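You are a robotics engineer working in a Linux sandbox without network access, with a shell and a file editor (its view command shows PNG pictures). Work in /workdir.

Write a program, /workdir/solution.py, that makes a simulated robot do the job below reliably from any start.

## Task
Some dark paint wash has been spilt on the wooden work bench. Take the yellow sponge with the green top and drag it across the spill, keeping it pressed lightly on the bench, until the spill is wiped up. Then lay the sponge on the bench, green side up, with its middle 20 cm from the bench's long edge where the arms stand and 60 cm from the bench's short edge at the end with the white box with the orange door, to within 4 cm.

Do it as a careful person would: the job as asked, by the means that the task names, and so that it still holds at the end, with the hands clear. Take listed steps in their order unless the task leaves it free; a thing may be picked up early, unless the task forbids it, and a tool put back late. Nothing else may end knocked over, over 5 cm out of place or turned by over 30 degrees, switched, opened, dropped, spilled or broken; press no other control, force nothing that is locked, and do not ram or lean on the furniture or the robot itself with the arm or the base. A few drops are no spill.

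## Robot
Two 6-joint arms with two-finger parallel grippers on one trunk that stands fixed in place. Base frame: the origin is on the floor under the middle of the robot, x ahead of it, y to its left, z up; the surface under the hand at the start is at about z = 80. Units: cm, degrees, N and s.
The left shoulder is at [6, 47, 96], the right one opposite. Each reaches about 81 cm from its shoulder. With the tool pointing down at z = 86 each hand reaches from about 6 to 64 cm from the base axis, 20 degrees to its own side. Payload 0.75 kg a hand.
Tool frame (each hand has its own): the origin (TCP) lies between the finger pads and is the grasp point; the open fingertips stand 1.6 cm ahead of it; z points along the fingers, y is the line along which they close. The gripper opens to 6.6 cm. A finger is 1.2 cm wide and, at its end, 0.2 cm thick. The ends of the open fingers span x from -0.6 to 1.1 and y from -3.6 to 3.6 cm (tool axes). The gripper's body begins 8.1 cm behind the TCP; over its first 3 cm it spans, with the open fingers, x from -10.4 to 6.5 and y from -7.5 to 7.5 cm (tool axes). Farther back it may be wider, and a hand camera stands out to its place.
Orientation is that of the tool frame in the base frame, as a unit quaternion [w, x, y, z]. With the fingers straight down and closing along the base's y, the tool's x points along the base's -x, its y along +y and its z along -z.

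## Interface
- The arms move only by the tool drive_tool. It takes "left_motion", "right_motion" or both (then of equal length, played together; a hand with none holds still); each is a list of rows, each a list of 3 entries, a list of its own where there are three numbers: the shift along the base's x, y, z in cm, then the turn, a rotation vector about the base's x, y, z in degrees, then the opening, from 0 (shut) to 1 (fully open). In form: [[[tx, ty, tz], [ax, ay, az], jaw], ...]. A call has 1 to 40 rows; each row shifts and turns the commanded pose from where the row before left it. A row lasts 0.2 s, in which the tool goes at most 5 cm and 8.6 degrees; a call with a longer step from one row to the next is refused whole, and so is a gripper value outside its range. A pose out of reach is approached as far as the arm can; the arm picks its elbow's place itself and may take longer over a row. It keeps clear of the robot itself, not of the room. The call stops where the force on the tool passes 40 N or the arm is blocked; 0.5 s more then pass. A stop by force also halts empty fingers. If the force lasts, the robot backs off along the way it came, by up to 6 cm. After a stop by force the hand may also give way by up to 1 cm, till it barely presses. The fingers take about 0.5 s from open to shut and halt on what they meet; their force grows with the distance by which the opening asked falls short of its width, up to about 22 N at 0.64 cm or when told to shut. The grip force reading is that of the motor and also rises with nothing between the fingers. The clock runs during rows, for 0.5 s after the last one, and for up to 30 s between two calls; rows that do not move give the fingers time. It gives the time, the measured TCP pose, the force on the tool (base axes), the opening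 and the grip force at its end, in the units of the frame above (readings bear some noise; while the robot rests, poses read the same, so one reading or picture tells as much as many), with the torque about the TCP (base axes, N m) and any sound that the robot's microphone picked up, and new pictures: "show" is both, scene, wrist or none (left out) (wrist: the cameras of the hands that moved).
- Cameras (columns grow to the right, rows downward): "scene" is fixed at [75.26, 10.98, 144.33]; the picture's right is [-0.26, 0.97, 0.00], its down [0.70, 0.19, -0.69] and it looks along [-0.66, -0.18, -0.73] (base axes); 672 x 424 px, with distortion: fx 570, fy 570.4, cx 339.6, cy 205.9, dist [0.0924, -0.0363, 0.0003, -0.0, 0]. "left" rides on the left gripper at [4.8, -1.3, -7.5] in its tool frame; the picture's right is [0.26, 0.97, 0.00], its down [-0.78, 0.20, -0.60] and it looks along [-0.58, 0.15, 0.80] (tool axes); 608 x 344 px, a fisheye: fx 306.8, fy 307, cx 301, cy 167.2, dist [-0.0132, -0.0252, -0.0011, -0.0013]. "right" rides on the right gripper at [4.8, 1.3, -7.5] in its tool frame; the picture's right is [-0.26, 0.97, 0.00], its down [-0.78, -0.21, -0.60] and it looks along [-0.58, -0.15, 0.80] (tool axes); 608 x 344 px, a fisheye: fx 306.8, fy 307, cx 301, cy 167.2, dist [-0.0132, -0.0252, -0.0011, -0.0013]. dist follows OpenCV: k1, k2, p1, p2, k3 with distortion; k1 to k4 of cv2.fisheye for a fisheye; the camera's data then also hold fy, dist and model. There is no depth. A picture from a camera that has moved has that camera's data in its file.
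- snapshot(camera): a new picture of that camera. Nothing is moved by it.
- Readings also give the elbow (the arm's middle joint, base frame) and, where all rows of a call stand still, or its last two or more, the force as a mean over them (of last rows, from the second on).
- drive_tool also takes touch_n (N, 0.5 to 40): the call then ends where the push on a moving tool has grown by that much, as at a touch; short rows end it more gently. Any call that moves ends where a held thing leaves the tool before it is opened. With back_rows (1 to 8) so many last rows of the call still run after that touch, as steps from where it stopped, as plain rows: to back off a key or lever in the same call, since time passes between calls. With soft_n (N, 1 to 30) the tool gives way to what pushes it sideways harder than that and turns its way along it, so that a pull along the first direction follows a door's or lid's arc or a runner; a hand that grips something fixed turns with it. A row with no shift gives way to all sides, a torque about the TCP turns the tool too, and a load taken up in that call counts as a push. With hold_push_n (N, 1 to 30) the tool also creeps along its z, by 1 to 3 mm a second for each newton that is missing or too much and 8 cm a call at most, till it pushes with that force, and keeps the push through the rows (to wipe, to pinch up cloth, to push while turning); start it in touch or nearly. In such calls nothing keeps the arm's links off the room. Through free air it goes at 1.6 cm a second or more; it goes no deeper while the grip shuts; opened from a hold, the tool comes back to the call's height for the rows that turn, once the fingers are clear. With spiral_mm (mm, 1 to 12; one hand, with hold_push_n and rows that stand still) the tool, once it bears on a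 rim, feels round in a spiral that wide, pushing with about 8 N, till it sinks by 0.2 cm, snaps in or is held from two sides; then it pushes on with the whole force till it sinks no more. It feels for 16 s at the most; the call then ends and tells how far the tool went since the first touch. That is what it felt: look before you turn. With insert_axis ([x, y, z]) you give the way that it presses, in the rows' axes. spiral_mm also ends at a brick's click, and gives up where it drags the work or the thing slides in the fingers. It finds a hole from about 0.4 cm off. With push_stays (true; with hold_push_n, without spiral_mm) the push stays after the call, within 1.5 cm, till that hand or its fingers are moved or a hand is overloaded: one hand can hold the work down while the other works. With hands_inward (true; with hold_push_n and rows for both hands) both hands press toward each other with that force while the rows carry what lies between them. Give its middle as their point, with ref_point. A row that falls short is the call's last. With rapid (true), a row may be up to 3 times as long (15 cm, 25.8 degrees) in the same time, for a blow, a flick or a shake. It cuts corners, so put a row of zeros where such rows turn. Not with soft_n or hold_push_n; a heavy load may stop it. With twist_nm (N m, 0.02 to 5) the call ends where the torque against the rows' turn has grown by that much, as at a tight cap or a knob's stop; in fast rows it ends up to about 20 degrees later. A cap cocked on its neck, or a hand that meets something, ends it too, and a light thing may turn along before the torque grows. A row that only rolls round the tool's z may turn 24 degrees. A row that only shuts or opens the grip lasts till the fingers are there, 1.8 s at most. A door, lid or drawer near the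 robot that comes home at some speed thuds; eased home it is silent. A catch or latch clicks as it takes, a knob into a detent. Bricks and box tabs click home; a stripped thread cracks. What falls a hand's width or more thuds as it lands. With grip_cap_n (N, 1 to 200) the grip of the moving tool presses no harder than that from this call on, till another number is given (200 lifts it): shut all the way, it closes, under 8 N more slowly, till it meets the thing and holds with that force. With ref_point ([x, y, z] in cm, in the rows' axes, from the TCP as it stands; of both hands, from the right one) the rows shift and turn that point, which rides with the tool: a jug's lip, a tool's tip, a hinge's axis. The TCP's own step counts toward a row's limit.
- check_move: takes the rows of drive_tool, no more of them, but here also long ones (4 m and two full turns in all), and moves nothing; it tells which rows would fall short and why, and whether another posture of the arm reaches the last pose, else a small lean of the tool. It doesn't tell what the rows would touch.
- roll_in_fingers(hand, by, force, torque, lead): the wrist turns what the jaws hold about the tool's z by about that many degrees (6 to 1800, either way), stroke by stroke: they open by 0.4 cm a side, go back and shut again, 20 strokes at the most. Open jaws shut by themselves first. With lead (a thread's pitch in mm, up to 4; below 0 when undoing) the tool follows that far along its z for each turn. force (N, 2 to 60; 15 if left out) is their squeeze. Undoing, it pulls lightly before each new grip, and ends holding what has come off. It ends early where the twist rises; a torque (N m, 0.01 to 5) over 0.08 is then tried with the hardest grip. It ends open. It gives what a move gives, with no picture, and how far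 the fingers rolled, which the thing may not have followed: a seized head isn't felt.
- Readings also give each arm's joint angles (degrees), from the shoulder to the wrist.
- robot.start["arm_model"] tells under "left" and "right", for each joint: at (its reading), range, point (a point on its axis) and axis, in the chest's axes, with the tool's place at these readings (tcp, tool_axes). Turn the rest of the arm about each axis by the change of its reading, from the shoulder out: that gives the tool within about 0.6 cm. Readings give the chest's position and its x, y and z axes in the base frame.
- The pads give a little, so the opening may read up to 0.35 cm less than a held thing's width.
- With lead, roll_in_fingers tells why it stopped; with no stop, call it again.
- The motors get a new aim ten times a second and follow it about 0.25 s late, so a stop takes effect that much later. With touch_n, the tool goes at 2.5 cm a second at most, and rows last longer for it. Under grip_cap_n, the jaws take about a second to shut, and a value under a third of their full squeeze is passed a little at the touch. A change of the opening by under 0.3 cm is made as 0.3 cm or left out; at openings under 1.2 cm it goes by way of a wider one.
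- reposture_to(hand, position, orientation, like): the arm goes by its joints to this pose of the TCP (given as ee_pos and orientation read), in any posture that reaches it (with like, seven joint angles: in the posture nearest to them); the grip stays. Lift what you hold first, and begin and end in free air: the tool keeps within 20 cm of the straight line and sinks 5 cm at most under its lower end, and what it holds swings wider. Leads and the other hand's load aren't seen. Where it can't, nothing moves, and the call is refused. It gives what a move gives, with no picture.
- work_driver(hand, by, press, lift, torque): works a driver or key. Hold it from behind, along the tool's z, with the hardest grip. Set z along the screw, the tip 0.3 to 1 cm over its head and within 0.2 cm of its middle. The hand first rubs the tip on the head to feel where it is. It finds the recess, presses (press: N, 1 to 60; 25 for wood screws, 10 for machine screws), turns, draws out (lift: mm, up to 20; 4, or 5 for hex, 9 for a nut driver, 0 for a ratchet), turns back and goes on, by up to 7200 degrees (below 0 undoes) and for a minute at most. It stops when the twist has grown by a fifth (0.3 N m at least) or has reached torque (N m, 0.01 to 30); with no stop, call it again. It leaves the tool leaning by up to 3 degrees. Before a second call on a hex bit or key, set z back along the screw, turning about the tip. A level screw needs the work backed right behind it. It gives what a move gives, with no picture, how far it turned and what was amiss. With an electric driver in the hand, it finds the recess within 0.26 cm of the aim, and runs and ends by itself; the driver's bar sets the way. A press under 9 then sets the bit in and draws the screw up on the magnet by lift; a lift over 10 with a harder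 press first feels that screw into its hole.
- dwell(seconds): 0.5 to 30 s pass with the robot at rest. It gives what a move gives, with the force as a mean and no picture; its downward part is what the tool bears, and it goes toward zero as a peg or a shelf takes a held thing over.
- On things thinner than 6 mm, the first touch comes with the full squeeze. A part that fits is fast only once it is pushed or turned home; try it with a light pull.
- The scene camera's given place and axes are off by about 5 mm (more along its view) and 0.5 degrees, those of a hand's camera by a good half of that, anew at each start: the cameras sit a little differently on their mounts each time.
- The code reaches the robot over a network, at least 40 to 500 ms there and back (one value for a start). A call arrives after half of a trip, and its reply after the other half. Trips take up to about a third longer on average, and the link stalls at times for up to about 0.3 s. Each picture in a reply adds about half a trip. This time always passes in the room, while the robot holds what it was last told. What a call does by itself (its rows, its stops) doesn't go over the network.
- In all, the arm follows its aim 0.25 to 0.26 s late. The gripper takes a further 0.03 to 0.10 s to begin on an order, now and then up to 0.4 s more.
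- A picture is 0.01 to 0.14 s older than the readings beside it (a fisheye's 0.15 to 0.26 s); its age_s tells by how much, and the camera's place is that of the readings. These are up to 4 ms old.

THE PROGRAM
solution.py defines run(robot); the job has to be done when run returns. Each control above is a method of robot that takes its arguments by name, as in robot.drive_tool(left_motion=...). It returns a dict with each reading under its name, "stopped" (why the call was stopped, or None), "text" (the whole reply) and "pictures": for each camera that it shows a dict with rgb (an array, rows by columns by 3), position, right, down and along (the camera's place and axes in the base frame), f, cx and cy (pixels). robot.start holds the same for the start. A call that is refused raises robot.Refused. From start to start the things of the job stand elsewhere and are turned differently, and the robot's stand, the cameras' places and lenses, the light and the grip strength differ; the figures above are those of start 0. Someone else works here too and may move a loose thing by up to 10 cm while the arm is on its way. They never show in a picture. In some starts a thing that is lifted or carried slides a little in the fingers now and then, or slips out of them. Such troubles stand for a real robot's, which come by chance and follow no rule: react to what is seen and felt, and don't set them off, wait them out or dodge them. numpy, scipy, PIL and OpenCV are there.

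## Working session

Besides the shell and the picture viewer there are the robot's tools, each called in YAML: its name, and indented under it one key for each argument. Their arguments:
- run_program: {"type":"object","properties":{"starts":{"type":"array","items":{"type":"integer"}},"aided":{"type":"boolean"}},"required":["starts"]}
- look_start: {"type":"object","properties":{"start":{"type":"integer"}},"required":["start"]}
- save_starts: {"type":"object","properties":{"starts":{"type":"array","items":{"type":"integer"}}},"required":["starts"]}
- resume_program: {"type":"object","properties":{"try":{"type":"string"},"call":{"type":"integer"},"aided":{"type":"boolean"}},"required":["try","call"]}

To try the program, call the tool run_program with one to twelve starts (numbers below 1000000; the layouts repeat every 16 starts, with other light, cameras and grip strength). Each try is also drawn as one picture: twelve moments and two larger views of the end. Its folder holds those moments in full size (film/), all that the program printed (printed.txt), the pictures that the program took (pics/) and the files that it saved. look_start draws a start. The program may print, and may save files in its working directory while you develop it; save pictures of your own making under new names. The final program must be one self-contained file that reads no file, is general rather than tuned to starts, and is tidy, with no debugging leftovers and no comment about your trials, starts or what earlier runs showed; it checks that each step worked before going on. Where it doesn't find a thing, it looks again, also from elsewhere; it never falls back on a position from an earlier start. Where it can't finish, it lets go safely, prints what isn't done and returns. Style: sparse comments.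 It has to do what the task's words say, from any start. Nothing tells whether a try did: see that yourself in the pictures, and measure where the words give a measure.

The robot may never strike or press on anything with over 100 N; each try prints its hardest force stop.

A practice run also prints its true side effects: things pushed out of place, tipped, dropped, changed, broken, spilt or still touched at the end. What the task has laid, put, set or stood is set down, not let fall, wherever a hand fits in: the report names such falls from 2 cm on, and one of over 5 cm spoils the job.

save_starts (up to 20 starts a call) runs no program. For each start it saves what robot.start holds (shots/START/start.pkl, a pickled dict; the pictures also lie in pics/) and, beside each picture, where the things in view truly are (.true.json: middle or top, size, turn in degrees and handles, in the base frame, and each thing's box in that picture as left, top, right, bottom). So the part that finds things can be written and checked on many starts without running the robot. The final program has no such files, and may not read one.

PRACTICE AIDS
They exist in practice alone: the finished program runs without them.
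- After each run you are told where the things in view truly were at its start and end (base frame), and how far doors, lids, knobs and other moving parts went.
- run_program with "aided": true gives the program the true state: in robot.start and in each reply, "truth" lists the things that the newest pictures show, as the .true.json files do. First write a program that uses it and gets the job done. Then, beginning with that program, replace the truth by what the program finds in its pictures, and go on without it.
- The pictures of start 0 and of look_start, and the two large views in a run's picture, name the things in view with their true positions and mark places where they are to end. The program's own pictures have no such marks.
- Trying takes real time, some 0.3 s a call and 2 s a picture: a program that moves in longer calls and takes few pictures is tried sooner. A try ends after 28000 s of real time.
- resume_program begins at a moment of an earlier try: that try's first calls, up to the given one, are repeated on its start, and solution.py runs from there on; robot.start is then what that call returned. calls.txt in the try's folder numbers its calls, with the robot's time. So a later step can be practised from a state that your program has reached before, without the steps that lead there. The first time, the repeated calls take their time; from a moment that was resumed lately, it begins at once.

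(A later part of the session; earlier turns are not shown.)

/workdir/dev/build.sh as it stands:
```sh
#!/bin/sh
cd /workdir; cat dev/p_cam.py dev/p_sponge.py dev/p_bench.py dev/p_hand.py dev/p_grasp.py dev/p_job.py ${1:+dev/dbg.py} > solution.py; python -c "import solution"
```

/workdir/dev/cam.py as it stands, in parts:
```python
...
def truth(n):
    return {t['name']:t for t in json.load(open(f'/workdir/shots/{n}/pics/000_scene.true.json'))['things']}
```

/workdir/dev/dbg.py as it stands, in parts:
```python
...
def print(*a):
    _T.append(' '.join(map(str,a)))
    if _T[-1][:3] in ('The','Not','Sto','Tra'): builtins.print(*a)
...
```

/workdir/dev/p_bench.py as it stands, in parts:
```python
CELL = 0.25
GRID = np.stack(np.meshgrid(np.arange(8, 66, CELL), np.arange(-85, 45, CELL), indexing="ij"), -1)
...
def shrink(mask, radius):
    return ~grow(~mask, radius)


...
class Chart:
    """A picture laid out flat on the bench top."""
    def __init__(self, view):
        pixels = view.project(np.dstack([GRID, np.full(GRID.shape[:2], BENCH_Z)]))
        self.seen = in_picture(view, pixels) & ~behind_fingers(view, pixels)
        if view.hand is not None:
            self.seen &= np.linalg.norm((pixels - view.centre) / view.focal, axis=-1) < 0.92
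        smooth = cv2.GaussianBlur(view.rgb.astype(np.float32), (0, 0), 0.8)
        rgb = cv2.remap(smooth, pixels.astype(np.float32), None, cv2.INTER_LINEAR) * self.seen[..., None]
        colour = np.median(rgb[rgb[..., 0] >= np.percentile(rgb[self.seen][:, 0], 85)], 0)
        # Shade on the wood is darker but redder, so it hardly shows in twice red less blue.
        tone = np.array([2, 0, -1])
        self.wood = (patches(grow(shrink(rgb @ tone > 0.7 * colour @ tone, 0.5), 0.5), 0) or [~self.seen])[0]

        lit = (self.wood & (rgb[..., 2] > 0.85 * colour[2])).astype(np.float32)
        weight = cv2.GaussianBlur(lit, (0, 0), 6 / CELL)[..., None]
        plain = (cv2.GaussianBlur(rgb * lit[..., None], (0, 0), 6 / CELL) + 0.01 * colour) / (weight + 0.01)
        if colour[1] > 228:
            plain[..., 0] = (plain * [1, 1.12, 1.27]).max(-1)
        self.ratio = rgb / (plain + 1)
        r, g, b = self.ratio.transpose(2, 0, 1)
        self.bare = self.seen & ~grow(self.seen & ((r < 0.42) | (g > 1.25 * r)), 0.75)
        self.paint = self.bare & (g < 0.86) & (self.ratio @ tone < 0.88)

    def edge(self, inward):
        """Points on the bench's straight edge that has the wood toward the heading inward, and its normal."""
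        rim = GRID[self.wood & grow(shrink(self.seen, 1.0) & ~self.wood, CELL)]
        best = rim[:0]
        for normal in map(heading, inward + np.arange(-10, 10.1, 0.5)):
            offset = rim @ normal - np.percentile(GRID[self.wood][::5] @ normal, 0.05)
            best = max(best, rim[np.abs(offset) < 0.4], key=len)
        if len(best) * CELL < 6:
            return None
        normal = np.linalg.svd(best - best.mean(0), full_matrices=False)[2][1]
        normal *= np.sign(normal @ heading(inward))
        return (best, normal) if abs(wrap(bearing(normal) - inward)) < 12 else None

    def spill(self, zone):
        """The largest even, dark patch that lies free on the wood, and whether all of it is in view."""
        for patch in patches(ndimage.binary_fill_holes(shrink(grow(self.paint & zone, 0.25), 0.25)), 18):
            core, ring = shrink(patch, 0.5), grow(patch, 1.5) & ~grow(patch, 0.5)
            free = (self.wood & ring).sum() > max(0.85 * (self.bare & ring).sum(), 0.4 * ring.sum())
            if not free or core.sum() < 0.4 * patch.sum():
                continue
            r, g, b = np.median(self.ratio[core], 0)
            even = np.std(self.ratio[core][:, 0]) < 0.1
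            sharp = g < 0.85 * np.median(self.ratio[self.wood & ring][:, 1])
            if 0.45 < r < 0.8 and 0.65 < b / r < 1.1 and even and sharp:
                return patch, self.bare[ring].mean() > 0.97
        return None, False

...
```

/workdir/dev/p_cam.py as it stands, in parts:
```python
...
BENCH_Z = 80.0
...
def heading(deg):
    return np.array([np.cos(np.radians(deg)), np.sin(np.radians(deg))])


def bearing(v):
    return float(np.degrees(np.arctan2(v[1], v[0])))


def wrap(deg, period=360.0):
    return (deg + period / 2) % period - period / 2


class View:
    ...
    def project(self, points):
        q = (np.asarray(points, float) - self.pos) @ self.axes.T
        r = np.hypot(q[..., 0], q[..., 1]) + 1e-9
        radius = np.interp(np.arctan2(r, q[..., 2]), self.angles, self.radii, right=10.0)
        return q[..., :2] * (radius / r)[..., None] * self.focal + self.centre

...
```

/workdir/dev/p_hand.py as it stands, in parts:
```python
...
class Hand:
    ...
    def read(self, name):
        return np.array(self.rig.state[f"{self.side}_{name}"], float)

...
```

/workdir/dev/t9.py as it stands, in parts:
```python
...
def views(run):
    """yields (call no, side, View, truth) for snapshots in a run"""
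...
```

```bash
cd /workdir; cat dev/p_grasp.py dev/dbg.py; cat dev/pic.py dev/t9.py dev/summ.py; ls runs | tail -15
```

```text
class Lost(Exception):
    """The sponge is no longer held as it was."""


def pressing(newtons):
    return {"hold_push_n": newtons, "insert_axis": [0, 0, -1]}


class Grasp:
    """One hand's hold on the sponge, across its width.

    The jaws open barely wider than the sponge. So the hand comes in rolled, lays its lower finger against one side,
    and rolls level while it nudges the sponge, which brings the other finger down just past the far side.
    """

    APPROACH = ((0, -3.3, 8), (14, -4.4, 3), (14, -4.2, 1))
    HOOK = ((14, -3.2, -0.8), (13, -2.6, -0.9), (9, -2.3, -1.0), (5, -2.0, -1.1), (1, -1.8, -1.2))
    DEPTH = 1.9

    def __init__(self, hand, seen, lean, low):
        self.hand, self.seen, self.lean, self.low = hand, seen, lean, low
        outward = hand.outward(seen.xy)
        self.yaw = outward + wrap(seen.yaw - outward, 180)
        self.tilt, self.ahead, self.rest = Rot.identity(), 0.7, SPONGE_TOP

    @property
    def nudge(self):
        return self.low * heading(self.yaw - 90)

    def pose(self, roll, across, height):
        """The pose with the lower fingertip that far across from the sponge's middle and that high over its top.

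        From high up the hand comes in along its fingers, which keeps the sponge in its camera's view.
        """
        rot = attitude(self.yaw, self.lean, -self.low * roll)
        back = max(height - 1, 0) * np.tan(np.radians(self.lean))
        xy = self.seen.xy + across * self.nudge - back * heading(self.yaw)
        toe = np.append(xy, SPONGE_TOP + height - self.seen.rise)
        return toe - rot.apply(TOE * [1, self.low, 1]), self.seen.tilt.inv() * rot

    def toes(self):
        """Across and height, as in pose, of the lower and of the other fingertip."""
        tips = self.hand.pos + (self.seen.tilt * self.hand.rot).apply([TOE * [1, s * self.low, 1] for s in (1, -1)])
        return (tips[:, :2] - self.seen.xy) @ self.nudge, tips[:, 2] + self.seen.rise - SPONGE_TOP

    def follow(self, shift, tilt=None):
        """Looks again; true if the sponge still lies about as before."""
        before, now = self.seen, find_sponge(self.hand.look(), 4.0 if tilt is None else 8.0)
        if now is None or (tilt and np.degrees((now.tilt * before.tilt.inv()).magnitude()) > tilt):
            return False
        turn = wrap(now.yaw - self.yaw, 180)
        self.seen, self.yaw = now, self.yaw + turn
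        return np.linalg.norm(now.xy - before.xy) < shift and abs(turn) < 12

    def approach(self):
        for stage in self.APPROACH:
            high = stage[2] > 5
            if self.hand.go(*self.pose(*stage), within=0.5 if stage[2] > 2 else 0.25, tries=2, speed=3 if high else 2):
                return False
            if not self.follow(3.5 if high else 1.5):
                return False
        return True

    def straddle(self):
        hand = self.hand
        for _ in range(4):
            if hand.go(*self.pose(14, -4.0, -0.8), within=0, tries=1, speed=0.6) or not self.follow(1.0, tilt=5):
                return False
            if self.toes()[1][0] < -0.45:
                break
        else:
            return False
        for roll, across, height in self.HOOK:
            # Upward corrections would pile up in the sticking joints and then throw the finger over the sponge.
            height = min(height, self.toes()[1][0] + 0.15)
            if hand.go(*self.pose(roll, across, height), within=0, tries=1, speed=0.3):
                return False
        for _ in range(5):
            if not self.follow(3.0, tilt=5):
                return False
            across, height = self.toes()
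            if across[0] > -3.0 or across[1] < 3.0 or height.mean() > -0.25:
                return False
            if height.mean() < 0.3 - self.DEPTH:
                return True
            if hand.go(*self.pose(0, -3.2, max(height.mean() - 0.8, -self.DEPTH)), within=0, tries=1, speed=0.4):
                return False
        return False

    def shut(self):
        hand, seen = self.hand, self.seen
        spin = Rot.from_euler("z", hand.outward(hand.pos), degrees=True)
        self.tilt = spin.inv() * seen.tilt * spin
        self.ahead = (seen.xy - hand.pos[:2]) @ heading(self.yaw)
        self.lean = np.degrees(np.arcsin((seen.tilt * hand.rot).apply([0, 0, 1])[:2] @ heading(self.yaw)))
        self.rest = hand.pos[2]
        hand.grip(0.0)
        self.check()
        if green_mask(hand.look().rgb).mean() < 0.04:
            raise Lost

    def holds(self):
        return 2.3 < self.hand.gap < 4.6

    def pose_at(self, xy, yaw):
        """The pose in which the held sponge lies flat there. The hand's tilt error turns with the arm."""
        spin = Rot.from_euler("z", self.hand.outward(xy), degrees=True)
        return xy - self.ahead * heading(yaw), spin * self.tilt.inv() * spin.inv() * attitude(yaw, self.lean)

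    def stretch(self, xy, yaw):
        pos, rot = self.pose_at(xy, yaw)
        return self.hand.stretch(np.append(pos, SPONGE_TOP + 2), rot)

    def check(self, stopped=None):
        if not (stopped or self.holds()):
            self.hand.grip(0.0)
        if stopped or not self.holds():
            raise Lost

    def carry(self, xy, yaw):
        hand = self.hand
        if hand.pos[2] < self.rest + 0.9:
            hand.rise_to(self.rest + 1.2, speed=1)
            # Lifting leaves the command well above the hand, which would float up to it on the way.
            self.check(hand.shift((0, 0, -0.8)))
        pos, rot = self.pose_at(xy, yaw)
        if np.linalg.norm(pos - hand.pos[:2]) > 8 and abs(yaw - self.yaw) > 20:
            self.check(hand.go(0.65 * hand.pos[:2] + 0.35 * pos, tries=1, speed=2))
        self.check(hand.go([*pos, min(hand.pos[2], self.rest + 1.5)], rot, within=0.7, speed=2))
        self.yaw = yaw

    def set_down(self):
        """Lowers the sponge until it bears on the bench; if the joints stick above that, it pushes a little harder."""
        hand = self.hand
        for push in (3, 3, 5, 7, 7):
            z = hand.pos[2]
            if hand.shift(rows=10, **pressing(push)):
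                break
            if z - hand.pos[2] < 0.3 and (hand.pos[2] < self.rest + 0.5 or push > 5):
                break

    def drag(self, xy):
        self.check(self.hand.go(self.pose_at(xy, self.yaw)[0], within=0.8, tries=2, speed=1.5, **pressing(2)))

    def let_go(self):
        """Opens and draws the fingers up in steps; a sponge that clings to them is pressed flat and shaken off."""
        hand = self.hand
        for twist in (0, 0, 3, -3, 5):
            hand.shift([*(0.15 * twist * self.nudge), 1.0], (0, 0, twist), speed=1)
            hand.grip(1.0)
            rest = hand.pos[2]
            for height in (1.2, 2.6):
                hand.rise_to(rest + height, speed=0.6)
                seen = find_sponge(hand.look(), 8.0)
                if seen is None or seen.rise < -0.7 - 0.3 * height:
                    break
            else:
                break
            self.rest = rest - 1
            self.set_down()
        hand.rise_to(HOVER_Z, speed=1)


import pickle, traceback, builtins
_T=[]
def print(*a):
    _T.append(' '.join(map(str,a)))
    if _T[-1][:3] in ('The','Not','Sto','Tra'): builtins.print(*a)
np.set_printoptions(precision=2,suppress=True,linewidth=220)
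def angles(rot):
    yaw, roll, pitch = (rot * DOWN.inv()).as_euler("ZXY", degrees=True)
    return np.array([yaw, -pitch, roll])
class Spy:
    def __init__(s,robot): s.r=robot; s.start=robot.start; s.Refused=robot.Refused; s.log=[('start',{},robot.start)]; s.truth=None; s.n=0; s.see(robot.start)
    def see(s,r):
        s.truth=None
        for t in r.get('truth') or []:
            if t['name']=='sponge': s.truth=t
    def __getattr__(s,name):
        f=getattr(s.r,name)
        def g(**kw):
            r=f(**kw); s.n+=1; s.log.append((name,kw,r)); s.see(r)
            if name=='drive_tool':
                for k in ('left','right'):
                    if k+'_motion' in kw:
                        m=kw[k+'_motion']
                        print(f"    #{s.n} {r['time_s']:.0f}s {k[0]}{'P' if 'hold_push_n' in kw else ' '} d",np.sum([x[0] for x in m],0),'p',np.array(r[k+'_ee_pos']),angles(Rot.from_quat(np.roll(r[k+'_orientation'],-1))).round(1),'F',r[k+'_force'],'g',r[k+'_finger_gap'],r[k+'_gripper_force'],(r['stopped'] and 'STOP '+r['stopped']) or '')
            return r
        return g
    def save(s): pickle.dump(s.log,open('log.pkl','wb')); open('trace.txt','w').write('\n'.join(_T))
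    def tr(s): return s.truth and (s.truth['centre'],s.truth['yaw'],s.truth['tilt'])
SPY=[None]
def _wrap(cls,name,after=None):
    f=getattr(cls,name)
    def g(self,*a,**k):
        print(f'> {name} at #{SPY[0].n}')
        r=f(self,*a,**k)
        print(f'< {name}',after(self,r) if after else r)
        return r
    setattr(cls,name,g)
_fs=find_sponge
def find_sponge(view,*a):
    s=_fs(view,*a)
    print(f'  #{SPY[0].n} see','scene' if view.hand is None else 'hand',s and (np.round(s.xy,2).tolist(),round(s.yaw,1),round(s.rise,2),s.tilt.as_rotvec(degrees=True)[:2].round(1).tolist()),'truth',SPY[0].tr())
    return s
_fo=Grasp.follow
def _follow(self,*a,**k):
    r=_fo(self,*a,**k); print('  follow',r,'toes',*self.toes(),'dyaw %.1f'%wrap(self.yaw-angles(self.seen.tilt*self.hand.rot)[0],180)); return r
Grasp.follow=_follow
_edge=Chart.edge
def _e(self,a):
    r=_edge(self,a); print('  edge',a,r and (r[0].mean(0),round(bearing(r[1]),1),len(r[0])*CELL)); return r
Chart.edge=_e
_wrap(Job,'find_bench',lambda s,r:(s.corner,s.goal))
_wrap(Job,'find_spill',lambda s,r:(GRID[s.spill].mean(0),s.spill.sum()*CELL**2))
_wrap(Job,'plan',lambda s,r:(r[0].hand.side,'lean',r[0].lean,'low',r[0].low,'yaw',round(r[0].yaw),r[1:]))
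_wrap(Job,'inspect',lambda s,r:(s.wiped,s.spill.sum()*CELL**2))
for n in ('wipe','release'): _wrap(Job,n)
for n in ('approach','straddle','let_go'): _wrap(Grasp,n)
_wrap(Grasp,'shut',lambda s,r:(r,'ahead %.2f lean %.1f rest %.2f'%(s.ahead,s.lean,s.rest)))
_run=run
def run(robot):
    _T.clear(); SPY[0]=robot=Spy(robot)
    try: _run(robot)
    except Exception: traceback.print_exc(); print(traceback.format_exc())
    finally: robot.save()
# pic.py run cols scale call...   (pictures by call number)
import sys,pickle,glob,cv2,numpy as np
log=pickle.load(open(glob.glob(f'/workdir/runs/{sys.argv[1]}*/log.pkl')[0],'rb')); cols,sc=int(sys.argv[2]),float(sys.argv[3]); L=[]
for n in sys.argv[4:]:
    for side,p in log[int(n)][2]['pictures'].items():
        im=np.pad(p['rgb'][...,::-1],((0,424-p['rgb'].shape[0]),(0,672-p['rgb'].shape[1]),(0,0))); im=cv2.resize(im,None,fx=sc,fy=sc,interpolation=cv2.INTER_AREA)
        cv2.putText(im,f'{n} {side}',(5,16),0,0.55,(0,0,255),2); L.append(im)
while len(L)%cols: L.append(0*L[0])
cv2.imwrite('/workdir/dev/m.jpg',np.vstack([np.hstack(L[i:i+cols]) for i in range(0,len(L),cols)]),[cv2.IMWRITE_JPEG_QUALITY,92])
import sys,pickle; sys.path.insert(0,'dev')
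for f in ('p_cam','p_sponge','p_hand','p_bench'): exec(open(f'dev/{f}.py').read())
np.set_printoptions(precision=2,suppress=True,linewidth=200)
def views(run):
    """yields (call no, side, View, truth) for snapshots in a run"""
    import glob
    log=pickle.load(open(glob.glob(f'runs/{run}*/log.pkl')[0],'rb'))
    st=log[0][2]; mounts={'left':[],'right':[]}
    for n,(name,kw,r) in enumerate(log):
        if name in('drive_tool',): st=r
        for side,p in (r.get('pictures') or {}).items():
            tr=[t for t in r.get('truth') or [] if t['name']=='sponge']
            tr=tr and tr[0]
            if side=='scene': yield n,side,View(p),tr; continue
            rot=Rot.from_quat(np.roll(st[side+'_orientation'],-1)); pos=np.array(st[side+'_ee_pos']); gap=st[side+'_finger_gap']
            v=View(p,(pos,rot,gap))
            if gap>6.55 and len(mounts[side])<7:
                m=find_mount_error(v,pos,rot)
                if m is not None: mounts[side].append(m)
            if mounts[side]: v.pos+=rot.apply(np.median(mounts[side],0))
            yield n,side,v,tr
if __name__=='__main__':
    src=open('dev/p_sponge.py').read().replace("    if misfit(best.x) > 0.35","    print('   best',best.x,'misfit %.2f'%misfit(best.x),straight.sum(0),len(points),[round(f.cost/len(points),2) for f in fits]); DBG.append((points,errors(best.x)))\n    if misfit(best.x) > 0.35").replace("    if not blobs or","    print('   blobs',[(round(a),c) for a,_,c in blobs])\n    if not blobs or")
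    DBG=[]; exec(src)
    L=[]
    for n,side,v,tr in views(sys.argv[1]):
        if n in map(int,sys.argv[2:]):
            print(n,side,tr and (tr['centre'],tr['yaw'])); DBG.clear(); s=find_sponge(v,8.0); print('  ',s)
            im=v.rgb[...,::-1].copy(); g=green_mask(v.rgb); im[g^ndimage.binary_erosion(g)]=(255,0,255)
            if DBG:
                for p,e in zip(*DBG[0]): cv2.circle(im,tuple(np.round(p).astype(int).tolist()),2,(0,0,255) if abs(e)>2.5 else (255,255,0),-1)
            L.append(im)
    while len(L)%2: L.append(0*L[0])
    cv2.imwrite('dev/m.jpg',np.vstack([np.hstack(L[i:i+2]) for i in range(0,len(L),2)]))
import sys,re,glob,pickle,numpy as np
for d in sorted(sum([glob.glob(f'/workdir/runs/{a}*') for a in sys.argv[1:]],[])):
    t=open((glob.glob(d+'/trace.txt')+glob.glob(d+'/*/trace.txt')+[d+'/printed.txt'])[0]).read()
    ev=[]
    for l in t.split('\n'):
        if l.startswith('< plan'): m=re.findall(r"'(\w+)', 'lean', (\d+).*\((\w+), (\w+)\)",l)[0]; ev.append(f'{m[0][0].upper()}{m[1]}{m[2][0]}{m[3][0]}')
        elif l.startswith('< approach False'): ev.append('appr-x')
        elif l.startswith('< straddle False'): ev.append('STRAD-X')
        elif l.startswith('> wipe'): ev.append('wipe')
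        elif l.startswith('< inspect'): ev.append('clean' if 'True' in l else 'DIRTY')
        elif l.startswith('> let_go'): ev.append('rel')
        elif 'STOP' in l: ev.append('STOP['+l.split('STOP')[1][18:70]+']')
        elif 'Traceback' in l or 'Not done' in l or 'Stopped' in l: ev.append(l)
        elif 'see' in l and 'None truth' in l: ev.append('none')
    g=re.findall(r'< find_bench.*',t)
    print(d.split('/')[-1],' '.join(ev),'|',g and re.sub(r'array|[()]| +','',g[0][13:]))
013_start24
013_start25
014_start24
015_start24
015_start25
015_start26
015_start27
015_start28
015_start29
015_start30
015_start31
015_start32
015_start33
015_start34
015_start35
```

```bash
cd /workdir; head -30 runs/015_start28/trace.txt; head -24 runs/015_start31/trace.txt; python dev/pic.py 015_start28 2 0.9 0 3 5 6
```

```text
> find_bench at #0
  edge 0 (array([22.38, -3.38]), -0.2, 96.5)
  edge 90 (array([ 26.4 , -51.46]), 88.7, 9.5)
    #1 2s l  d [-2.71 22.2  -4.14] p [ 29.12  37.88 100.49] [-0.1 -0.7 -0.2] F [11.7, -4.9, 4.5] g 6.6 0.1 
    #2 5s r  d [ -1.71 -37.03  -2.26] p [ 31.52 -48.9   96.33] [ 0.2 -0.8  0.6] F [13.6, -1.3, 1.4] g 6.6 0.1 
  edge 90 (array([ 55.  , -54.72]), 88.8, 19.25)
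    #4 6s r  d [-0.14 -3.36 -6.33] p [ 31.76 -52.39  90.74] [-0.1  1.5  0.3] F [0.2, 0.7, 7.3] g 6.6 0.1 
  edge 90 None
  edge 90 None
    #7 8s r  d [0.   0.   1.56] p [ 31.25 -52.39  91.12] [-0.1 -0.5  0.9] F [1.3, 0.7, -10.7] g 6.6 0.0 
    #8 9s r  d [0.   0.   1.18] p [ 31.12 -52.4   92.23] [-0.1 -0.5  0.9] F [3.0, 1.9, -10.3] g 6.6 0.1 
    #9 10s r  d [-2.12 14.4   7.77] p [ 28.91 -38.5   99.95] [-0.1  0.6 -0.9] F [0.2, -0.4, -8.2] g 6.6 0.1 
  edge 0 (array([22.38, -3.38]), -0.1, 96.5)
< find_bench (array([ 22.26, -54.24]), array([42.41,  5.71]))
> find_spill at #10
< find_spill (array([39.88, -9.04]), np.float64(49.0))
  #12 see scene ([41.21, 11.29], 154.6, 0.06, [0.2, 0.2]) truth ([41.0, 13.0, 81.6], -26.0, 0)
> plan at #12
< plan ('left', 'lean', 30, 'low', 1, 'yaw', -25, (True, True))
> approach at #12
    #13 14s l  d [  8.29 -25.    -7.5 ] p [36.91 13.78 92.74] [-25.3  30.2  -0. ] F [-7.6, 12.1, 0.9] g 6.6 0.1 
    #14 15s l  d [ 0.39 -0.66  0.15] p [37.35 12.9  92.82] [-25.8  30.6  -0.1] F [-8.4, 13.5, -1.0] g 6.6 0.1 
  #15 see hand ([40.98, 12.63], 156.1, -0.23, [0.5, 0.3]) truth ([41.0, 13.0, 81.6], -26.0, 0)
  follow True toes [-2.1   4.55] [7.71 7.69] dyaw 1.9
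    #16 16s l  d [ 2.95  1.75 -3.95] p [40.38 14.12 89.48] [-24.7  30.9 -14.1] F [1.2, -3.3, 6.2] g 6.6 0.1 
    #17 17s l  d [-0.08  0.53 -0.61] p [40.32 14.69 88.8 ] [-23.7  30.5 -15. ] F [3.1, -2.7, 7.2] g 6.6 0.1 
  #18 see hand ([40.75, 12.75], 155.7, 0.02, [0.6, -0.1]) truth ([41.0, 13.0, 81.6], -26.0, 0)
  follow True toes [-4.39  2.05] [3.15 4.82] dyaw -0.6
    #19 19s l  d [ 0.75 -0.57 -2.17] p [40.69 14.52 86.18] [-23.7  29.2 -14.2] F [-12.0, 8.4, 2.8] g 6.6 0.1 
    #20 20s l  d [ 0.38 -0.4   0.45] p [41.2  14.03 86.66] [-24.5  30.1 -14.8] F [-12.2, 8.8, 2.8] g 6.6 0.1 
> find_bench at #0
  edge 0 (array([20.29,  0.24]), 0.1, 76.0)
  edge 90 (array([ 41.89, -50.12]), 90.4, 40.5)
    #1 2s l  d [-6.92 16.48 -6.45] p [ 29.12  37.72 100.24] [-0.  -0.5  0.1] F [10.3, -5.2, 4.3] g 6.59 0.1 
    #2 5s r  d [ -4.82 -38.61  -8.39] p [ 29.19 -48.08  96.54] [-0.  -0.8  0.9] F [12.5, -0.4, 1.9] g 6.59 0.0 
  edge 90 (array([ 53.03, -50.94]), 91.7, 15.75)
    #4 7s r  d [ 0.1  -1.52 -6.54] p [ 29.35 -49.68  90.68] [-0.2  1.8  0.3] F [0.7, 1.0, 7.0] g 6.59 0.0 
  edge 90 (array([ 49.6 , -51.26]), 90.9, 10.5)
    #6 9s r  d [0.   0.   1.62] p [ 28.74 -49.64  91.07] [-0.2 -0.1  0.5] F [1.4, -0.1, -9.9] g 6.59 0.0 
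    #7 10s r  d [0.   0.   1.23] p [ 28.75 -49.65  92.3 ] [-0.1 -0.1  0.5] F [1.5, -0.8, -10.5] g 6.59 0.0 
    #8 12s r  d [ 0.25 11.65  7.7 ] p [ 29.17 -38.38 100.46] [ 0.1  1.1 -0.2] F [-8.3, -4.0, -5.9] g 6.59 0.1 
  edge 0 (array([ 20.3 , -12.02]), 0.3, 57.5)
< find_bench (array([ 20.5 , -51.61]), array([40.2 ,  8.49]))
> find_spill at #9
< find_spill (array([38.26, -7.08]), np.float64(51.5))
  #11 see scene ([33.74, 11.69], 170.6, -0.01, [0.0, -0.0]) truth ([34.5, 11.6, 81.6], -10.0, 0)
> plan at #11
< plan ('left', 'lean', 30, 'low', 1, 'yaw', -9, (True, True))
> approach at #11
    #12 17s l  d [  0.47 -25.59  -7.26] p [29.08 13.16 92.91] [-9.6 30.2  0.7] F [-4.2, 12.5, 0.2] g 6.59 0.0 
    #13 18s l  d [ 0.39 -0.8  -0.02] p [29.34 12.29 92.96] [-9.5 30.3 -0.2] F [-7.0, 11.3, 0.6] g 6.59 0.2 
  #14 see hand ([34.32, 12.83], 172.4, 0.51, [0.3, -2.8]) truth ([34.5, 11.6, 81.6], -10.0, 0)
  follow True toes [-2.14  4.52] [8.63 8.57] dyaw 1.9
    #15 21s l  d [ 3.77  2.29 -4.83] p [33.45 13.88 88.53] [ -6.9  28.  -15.2] F [-0.1, -2.8, 5.6] g 6.59 0.1 
```

View /workdir/dev/m.jpg

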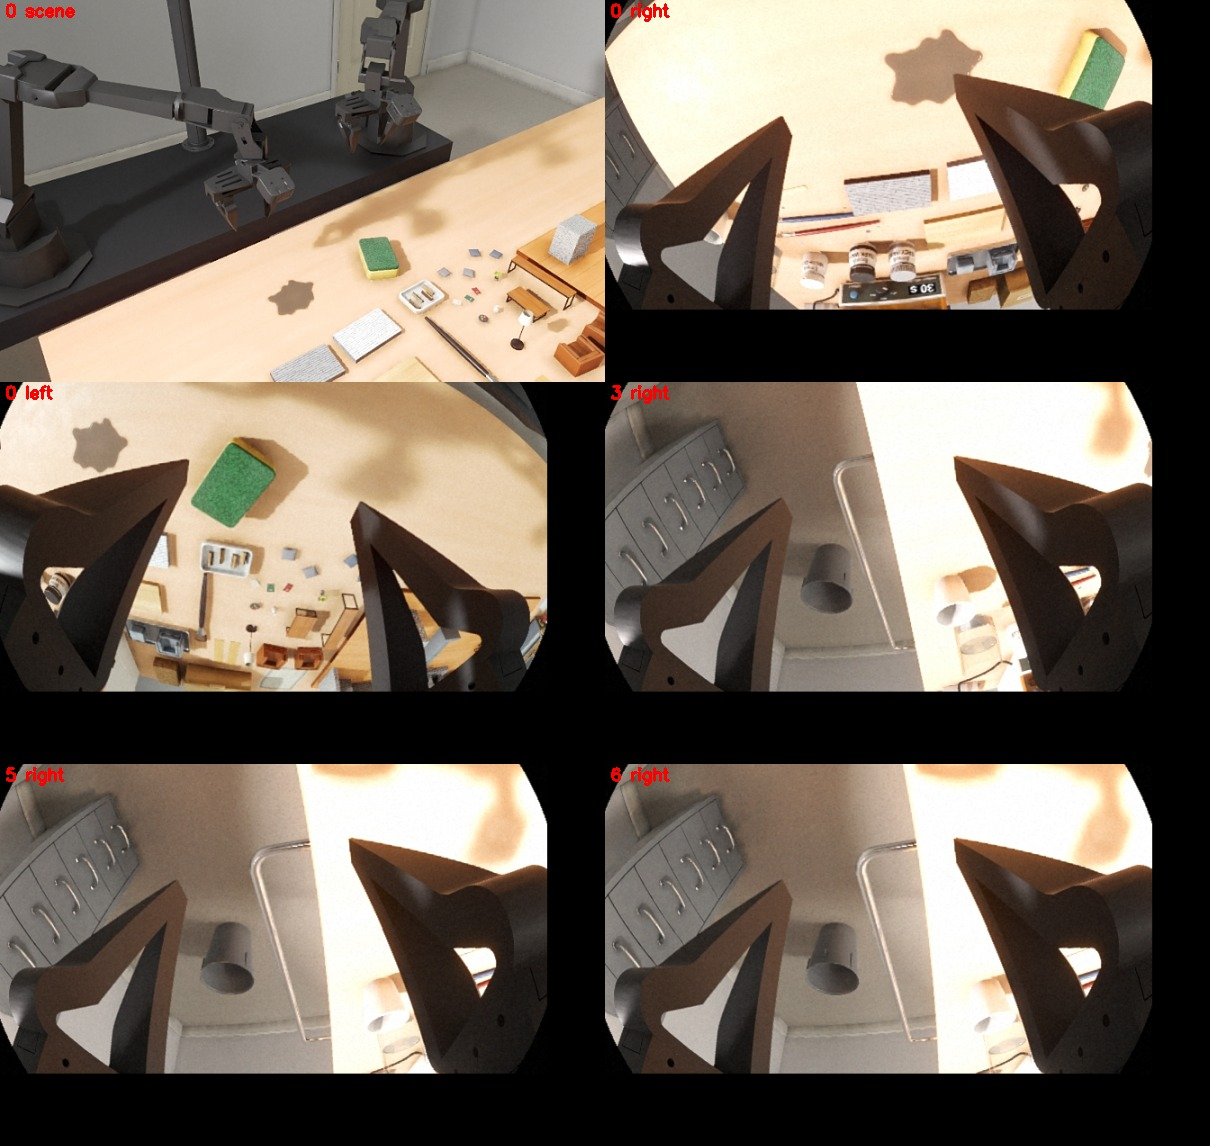

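```bash
cd /workdir; cat > dev/t14.py <<'EOF'
import sys; exec(open('dev/t9.py').read().split("if __name__")[0])
L=[]
for spec in sys.argv[1:]:
    run,calls=spec.split(':'); calls=list(map(int,calls.split(',')))
    for n,side,v,tr in views(run):
        if n in calls and side=='right':
            c=Chart(v); e=c.edge(90)
            px=v.project(np.dstack([GRID,np.full(GRID.shape[:2],BENCH_Z)])).astype(np.float32)
            im=cv2.remap(v.rgb[...,::-1].copy(),px,None,cv2.INTER_LINEAR); im[~c.seen]//=3
            im[c.wood^ndimage.binary_erosion(c.wood)]=(255,0,255)
            if e:
                ij=np.round((e[0]-GRID[0,0])/CELL).astype(int); im[ij[:,0],ij[:,1]]=(0,255,0)
            im=cv2.resize(im[:,40:280],None,fx=1.6,fy=1.6,interpolation=cv2.INTER_NEAREST); cv2.putText(im,f'{run} {n}',(5,16),0,0.5,(0,0,255),1); L.append(im)
            print(run,n,e and (e[0].mean(0),len(e[0])*CELL))
while len(L)%3: L.append(0*L[0])
cv2.imwrite('dev/m.jpg',np.vstack([np.hstack(L[i:i+3]) for i in range(0,len(L),3)]))
EOF
python dev/t14.py 015_start28:3,5 015_start31:3,5 015_start26:3,5
```

```text
015_start28 3 (array([ 55.  , -54.72]), 19.25)
015_start28 5 None
015_start31 3 (array([ 53.03, -50.94]), 15.75)
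015_start31 5 (array([ 49.6 , -51.26]), 10.5)
015_start26 3 (array([ 47.25, -55.34]), 37.25)
015_start26 5 (array([ 47.5 , -54.86]), 36.75)
```

View /workdir/dev/m.jpg

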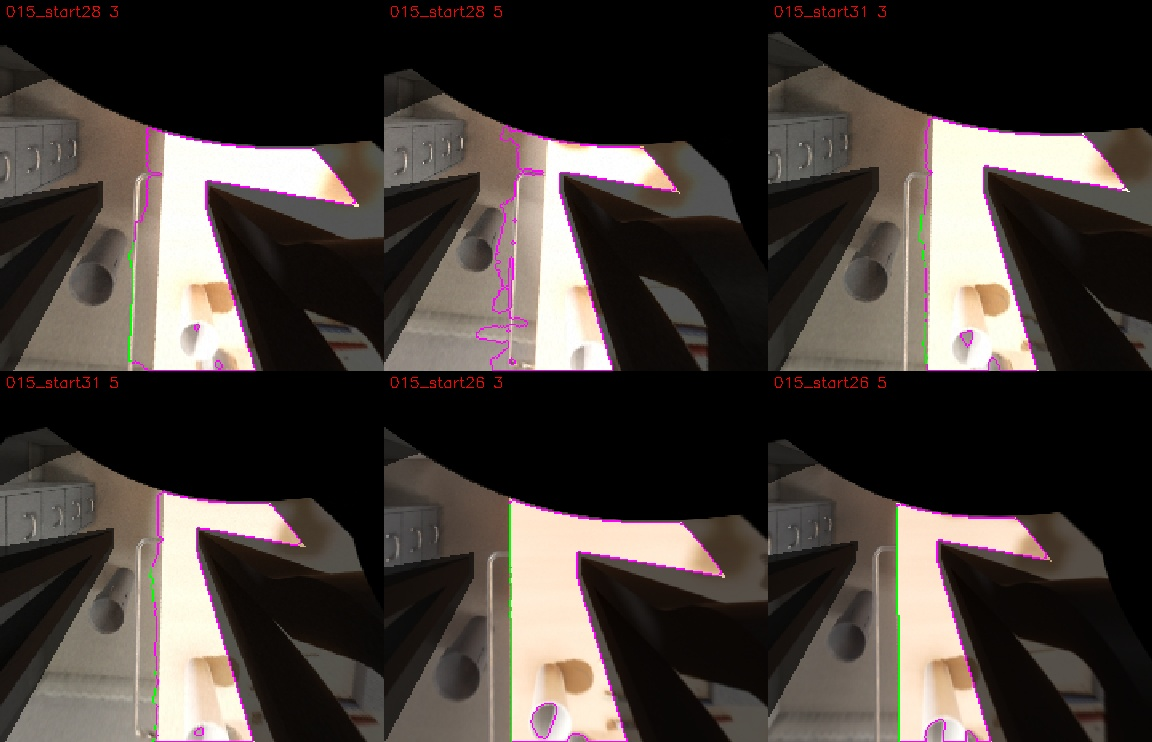

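```bash
cd /workdir; cat dev/t5.py; cp dev/p_bench.py dev/old_bench.py; python - <<'EOF'
import re
s=open('dev/p_bench.py').read()
a=s.index("    def edge(self, inward):"); b=s.index("    def spill(self, zone):")
new='''    def edge(self, inward):
        """Points on the bench's straight edge that has the wood toward the heading inward, and its normal."""
        def at(chart, depth):
            return np.roll(chart, np.round(-depth / CELL * heading(inward)).astype(int), (0, 1))

        step = at(self.light, CELL) - at(self.light, -CELL)
        rise = np.minimum(at(self.light, 0.75), at(self.light, 2.0)) - at(self.light, -0.75)
        crest = (step >= at(step, CELL)) & (step > at(step, -CELL)) & (step > 0.3 * rise) & (rise > 0.15)
        rim = GRID[crest & at(self.wood, 1.0) & shrink(self.seen, 1.0)]
        top = GRID[self.wood & shrink(self.light > 0.85, 1.0)][::5]
        best = rim[:0]
        for normal in map(heading, inward + np.arange(-10, 10.1, 0.5)):
            offsets = rim @ normal - np.percentile(top @ normal, 0.05)
            best = max([best] + [rim[np.abs(offsets - d) < 0.3] for d in np.arange(-6, 0, CELL)], key=len)
        if len(best) * CELL < 6:
            return None
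        normal = np.linalg.svd(best - best.mean(0), full_matrices=False)[2][1]
        normal *= np.sign(normal @ heading(inward))
        return (best, normal) if abs(wrap(bearing(normal) - inward)) < 12 else None

'''
s=s[:a]+new+s[b:]
s=s.replace("        # Shade on the wood","        self.light = rgb[..., 0] / colour[0]\n        # Shade on the wood")
open('dev/p_bench.py','w').write(s)
EOF
python dev/t14.py 015_start28:3,5 015_start31:3,5 015_start26:3,5
```

```text
import sys; sys.path.insert(0,'dev')
from cam import start,truth
for f in ('p_cam','p_sponge','p_hand','p_bench'): exec(open(f'dev/{f}.py').read())
import time
np.set_printoptions(precision=2,suppress=True,linewidth=200)
def hview(s,side):
    rot=Rot.from_quat(np.roll(s[side+'_orientation'],-1)); pos=np.array(s[side+'_ee_pos'])
    v=View(s['pictures'][side],(pos,rot,s[side+'_finger_gap'])); m=find_mount_error(v,pos,rot); v.pos+=rot.apply(m); return v
if __name__=='__main__':
  for n in range(56):
    s=start(n); sx,sy=truth(n)['bench front strip']['top'][:2]
    out=f'{n:2d}'
    for v in (View(s['pictures']['scene']),hview(s,'right')):
        t0=time.time(); c=Chart(v)
        for inward,k,tr in ((0,0,sx-14),(90,1,sy-115)):
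            e=c.edge(inward)
            out+=' |'+(' '*22 if e is None else f' {e[0].mean(0)[k]-tr:5.1f} a{bearing(e[1])-inward:6.1f} n{len(e[0])*CELL:5.0f} ')
    print(out,round(time.time()-t0,2))
015_start28 3 (array([ 47.62, -50.37]), 36.5)
015_start28 5 (array([ 48.12, -50.73]), 35.5)
015_start31 3 (array([ 46.5 , -49.85]), 38.75)
015_start31 5 (array([ 46.75, -50.09]), 38.25)
015_start26 3 (array([ 47.25, -55.43]), 37.25)
015_start26 5 (array([ 47.62, -54.9 ]), 36.5)
```

View /workdir/dev/m.jpg

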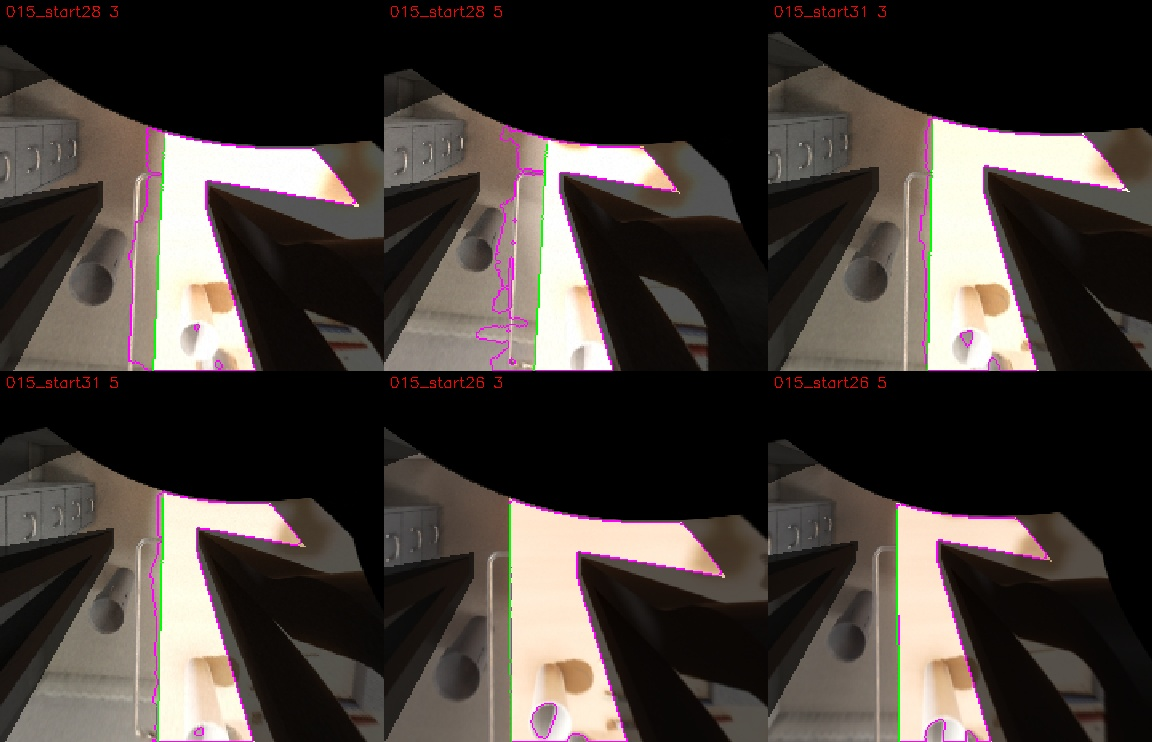

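```bash
cd /workdir; python dev/t5.py; cat > dev/t15.py <<'EOF'
import sys,glob,os; sys.path.insert(0,'dev'); exec(open('dev/t9.py').read().split("if __name__")[0])
from cam import truth
for d in sorted(glob.glob('runs/01[235]_*')):
    run=os.path.basename(d); n0=int(run.split('start')[1]); sx,sy=truth(n0)['bench front strip']['top'][:2]
    if not os.path.exists(d+'/log.pkl'): continue
    out=''
    for n,side,v,tr in views(run+'/..'+'/'+run if 0 else run+'[/]'[0:0]):
        if 0<n<8 and side=='right':
            e=Chart(v).edge(90)
            if e is None: out+=' | None'; continue
            p=np.array([v.hand[0][0]+2,sy-115]); out+=f' | z{v.hand[0][2]:.0f} {e[1]@(e[0].mean(0)-p)/e[1][1]:5.2f} a{bearing(e[1])-90:5.1f} n{len(e[0])*CELL:3.0f}'
        if n>8: break
    print(run,out)
EOF
sed -i "s#glob.glob(f'runs/{run}\*/log.pkl')\[0\]#(glob.glob(f'runs/{run}/log.pkl')+glob.glob(f'runs/{run}*/log.pkl'))[0]#" dev/t9.py; python dev/t15.py
```

```text
 0 |  -0.5 a   0.0 n   97  |                       |                       |   3.5 a   6.1 n   19  0.07
 1 |  -0.6 a  -0.8 n   54  |  -2.0 a  -0.6 n   31  |   1.6 a   3.4 n   24  |   1.3 a   3.6 n   18  0.06
 2 |  -0.1 a   0.3 n   68  |                       |  -3.2 a  -0.5 n   11  |   4.5 a   4.2 n   22  0.06
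 3 |  -0.6 a   0.0 n   82  |                       |                       |  -5.5 a  -3.9 n   14  0.06
 4 |  -1.2 a  -0.4 n   84  |  -1.6 a   0.7 n   30  |                       |   2.0 a  -0.6 n   15  0.06
 5 |  -1.0 a   0.8 n   61  |                       |                       |   2.4 a  -1.5 n   14  0.06
 6 |  -1.0 a  -0.0 n   68  |  -0.7 a   0.4 n   10  |                       |   2.5 a  -0.3 n   10  0.06
 7 |   0.3 a  -0.2 n   93  |  -0.5 a   0.0 n   28  |   1.2 a   2.2 n   42  |   2.2 a   0.0 n   12  0.07
 8 |  -0.2 a  -0.2 n   89  |                       |  -0.8 a  -2.9 n   36  |  -4.2 a  -3.0 n   16  0.06
 9 |  -1.1 a  -1.1 n   88  |  -1.2 a   0.0 n   20  |                       |  -0.5 a  -2.4 n    8  0.06
10 |  -0.8 a   0.0 n   78  |                       |   0.5 a   0.7 n    9  |   1.3 a   1.7 n   18  0.06
11 |   0.5 a   0.1 n   88  |  -0.5 a   0.0 n   29  |                       |  -1.2 a  -0.2 n   15  0.06
12 |   0.3 a  -0.0 n   87  |                       |                       |  -1.0 a   0.1 n   17  0.06
13 |  -0.4 a   0.2 n   71  |                       |                       |  -2.9 a   2.3 n    8  0.07
14 |   0.3 a  -0.2 n   95  |                       |   2.5 a   1.8 n   31  |  -2.0 a  -1.9 n   16  0.07
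15 |   0.8 a   0.2 n   95  |  -0.3 a   1.4 n   11  |                       |  -1.0 a   0.8 n   19  0.07
16 |   0.7 a   0.8 n   80  |   1.2 a   0.6 n   30  |  -0.0 a   2.9 n   13  |   2.8 a   5.2 n   22  0.06
17 |  -0.7 a   0.4 n   90  |   0.5 a   0.0 n    7  |                       |   1.0 a   2.2 n   17  0.06
18 |  -0.1 a  -0.0 n   87  |                       |  -2.8 a   0.0 n   14  |   4.4 a   4.5 n   22  0.06
19 |  -0.5 a   0.0 n   70  |                       |   3.0 a   1.7 n   32  |  -4.7 a  -4.0 n   14  0.06
20 |   0.8 a   0.2 n   72  |  -0.8 a  -0.1 n   40  |                       |   2.6 a  -1.5 n   13  0.06
21 |  -0.4 a   0.2 n   92  |  -0.7 a   0.9 n   24  |   0.9 a   1.7 n    8  |   2.5 a   0.0 n   21  0.06
22 |  -1.3 a  -0.5 n   74  |   3.5 a   0.1 n   37  |                       |   3.0 a   0.0 n   11  0.07
23 |   0.3 a  -0.0 n   92  |   0.5 a   0.0 n   30  |   1.8 a   2.5 n   26  |   1.9 a   0.5 n   16  0.07
24 |   0.1 a  -0.5 n   90  |                       |  -0.5 a  -2.5 n   38  |  -3.9 a  -2.8 n   16  0.06
25 |   0.0 a   0.1 n   25  |   1.2 a   0.3 n   13  |                       |  -0.2 a  -1.5 n   13  0.07
26 |   1.5 a   0.0 n   80  |                       |                       |   1.5 a   0.3 n   11  0.08
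27 |  -1.0 a  -0.0 n   71  |                       |   1.8 a   2.2 n   29  |  -0.7 a   0.9 n   17  0.07
28 |   1.1 a   0.1 n   96  |  -1.5 a   0.0 n    9  |                       |  -1.0 a   0.5 n   12  0.07
29 |  -1.5 a   0.0 n   63  |   2.2 a   1.1 n   34  |                       |  -2.8 a   3.2 n   10  0.08
30 |   0.3 a   0.1 n   46  |                       |   2.2 a   1.4 n   14  |  -2.7 a  -0.6 n   20  0.07
31 |  -0.8 a   0.2 n   77  |  -0.3 a   0.0 n   41  |                       |  -0.8 a   1.3 n   17  0.06
32 |  -0.5 a  -0.1 n   88  |                       |   0.1 a   2.9 n   26  |   3.1 a   6.0 n   17  0.06
33 |  -0.0 a  -0.4 n   90  |  -0.3 a   0.2 n   10  |                       |   1.4 a   2.9 n   18  0.06
34 |  -0.2 a   0.6 n   80  |                       |  -3.0 a   0.0 n   12  |   4.5 a   5.0 n   22  0.07
35 |  -0.4 a  -0.3 n   80  |                       |                       |  -5.9 a  -4.5 n   10  0.07
36 |   0.5 a   0.0 n   69  |   1.3 a   0.1 n   29  |                       |   2.4 a  -1.0 n   19  0.06
37 |   0.4 a  -0.6 n   87  |                       |   1.0 a   0.3 n    8  |   2.5 a  -0.4 n   18  0.07
38 |   0.2 a   0.0 n   72  |                       |                       |   2.5 a  -1.2 n   10  0.06
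39 |   0.5 a   0.0 n   65  |  -0.8 a  -0.3 n   34  |                       |   2.0 a   0.0 n   12  0.06
40 |   0.7 a   0.0 n   68  |                       |  -0.9 a  -2.9 n   38  |  -4.7 a  -3.0 n   17  0.06
41 |   0.1 a   0.7 n   70  |                       |                       |  -0.2 a  -1.1 n   19  0.06
42 |  -1.2 a   0.0 n   80  |                       |   0.2 a   0.0 n    8  |   1.1 a   1.1 n   20  0.06
43 |  -0.3 a  -0.2 n   77  |   0.2 a  -0.1 n   38  |                       |  -1.0 a   0.3 n   17  0.07
44 |  -0.5 a  -0.6 n   83  |                       |                       |  -1.2 a   0.0 n   16  0.07
45 |   0.0 a  -0.5 n   76  |                       |                       |  -2.9 a   3.2 n   14  0.06
46 |  -0.7 a  -0.9 n   82  |  -1.1 a  -0.7 n   41  |   2.3 a   2.1 n   10  |  -2.6 a  -1.5 n   18  0.07
47 |   0.6 a  -0.2 n   78  |                       |  -1.2 a  -1.3 n   17  |  -1.6 a   1.5 n   16  0.06
48 |   0.0 a   0.0 n   65  |                       |                       |   3.9 a   5.8 n   14  0.06
49 |  -1.5 a  -0.5 n   60  |   0.5 a   0.0 n   32  |                       |   0.8 a   2.8 n   17  0.06
50 |  -0.1 a   0.3 n   76  |                       |                       |   4.6 a   2.8 n   19  0.06
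51 |  -0.5 a   0.0 n   64  |                       |   3.1 a   1.4 n   16  |  -4.9 a  -2.6 n   19  0.07
52 |  -1.1 a  -0.6 n   95  |  -2.0 a   0.0 n    6  |                       |   2.7 a  -0.0 n   20  0.06
53 |   0.1 a   0.7 n   38  |   0.2 a  -0.4 n   19  |                       |   2.9 a  -1.7 n   12  0.06
54 |  -0.6 a  -0.2 n   89  |   0.3 a   0.1 n   40  |                       |   2.3 a  -1.4 n   10  0.06
55 |  -0.7 a   0.5 n   84  |                       |   1.1 a   2.3 n   42  |   2.2 a   0.2 n   12  0.06
012_start10  | z97 -0.35 a  0.3 n 39 | z90 -0.02 a  0.8 n 39
012_start11  | z97 -0.64 a  2.8 n 38 | z91 -0.38 a  3.3 n 38
012_start12  | z97  0.39 a -2.5 n 38 | z91  0.22 a -2.5 n 38
012_start13  | z96 -0.74 a  5.8 n 39 | z91 -0.41 a  6.5 n 39
012_start14  | z97 -1.00 a  3.0 n 38 | z90 -0.50 a  3.8 n 38
012_start15  | z96  0.05 a -1.8 n 37 | z91  0.23 a -1.6 n 37
012_start8  | z96 -0.51 a -2.5 n 32 | z90 -0.37 a -1.9 n 34
012_start9  | z97 -0.54 a  0.5 n 39 | z91 -0.30 a  0.9 n 39
013_start11  | z97 -0.64 a  2.8 n 38 | z91 -0.33 a  3.3 n 38
013_start13  | z96 -0.71 a  5.8 n 39 | z91 -0.39 a  6.5 n 39
013_start16  | z96  1.14 a  1.1 n 38 | z90  0.72 a  0.2 n 38
013_start17  | z96  0.34 a  2.6 n 39 | z91  0.23 a  2.6 n 39
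013_start18  | z96  2.27 a -3.5 n 39 | z91  1.37 a -4.9 n 38
013_start19  | z96 -1.98 a  4.3 n 38 | z90 -1.02 a  5.9 n 38
013_start20  | z96 -0.14 a -3.3 n 37 | z91  0.20 a -3.2 n 37
013_start21  | z97 -0.02 a  0.6 n 38 | z91  0.07 a  0.5 n 39
013_start22  | z97  0.09 a  2.8 n 41 | z91  0.04 a  3.1 n 40
013_start23  | z97 -0.37 a  2.3 n 34 | z90 -0.25 a  2.6 n 34
013_start24  | z97 -1.01 a -2.6 n 32 | z90 -0.11 a -1.7 n 33
013_start25  | z97 -1.00 a  0.0 n 38 | z91 -0.46 a  0.8 n 38
015_start24  | z96 -0.69 a -2.2 n 32 | z90 -0.05 a -1.5 n 33
015_start25  | z97 -1.00 a  0.0 n 38 | z91 -0.47 a  0.7 n 38
015_start26  | z96 -0.54 a  0.5 n 37 | z91 -0.04 a  0.6 n 36
015_start27  | z97 -0.66 a  2.8 n 39 | z90 -0.38 a  3.3 n 40
015_start28  | z96  0.30 a -2.7 n 36 | z91  0.04 a -3.1 n 36 | z91  0.09 a -3.0 n 34
015_start29  | z97 -1.49 a  5.4 n 42 | z91 -0.70 a  6.0 n 40
015_start30  | z97 -1.17 a  3.0 n 38 | z90 -0.51 a  3.9 n 38
015_start31  | z97  0.46 a -1.1 n 39 | z91  0.26 a -1.3 n 38
015_start32  | z97  0.96 a  0.6 n 39 | z90  0.73 a  0.5 n 39
015_start33  | z97  0.41 a  2.8 n 38 | z91  0.27 a  2.8 n 38
015_start34  | z96  2.25 a -3.7 n 40 | z91  1.36 a -5.0 n 39
015_start35  | z96 -2.03 a  3.9 n 37 | z90 -0.93 a  5.6 n 38
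```

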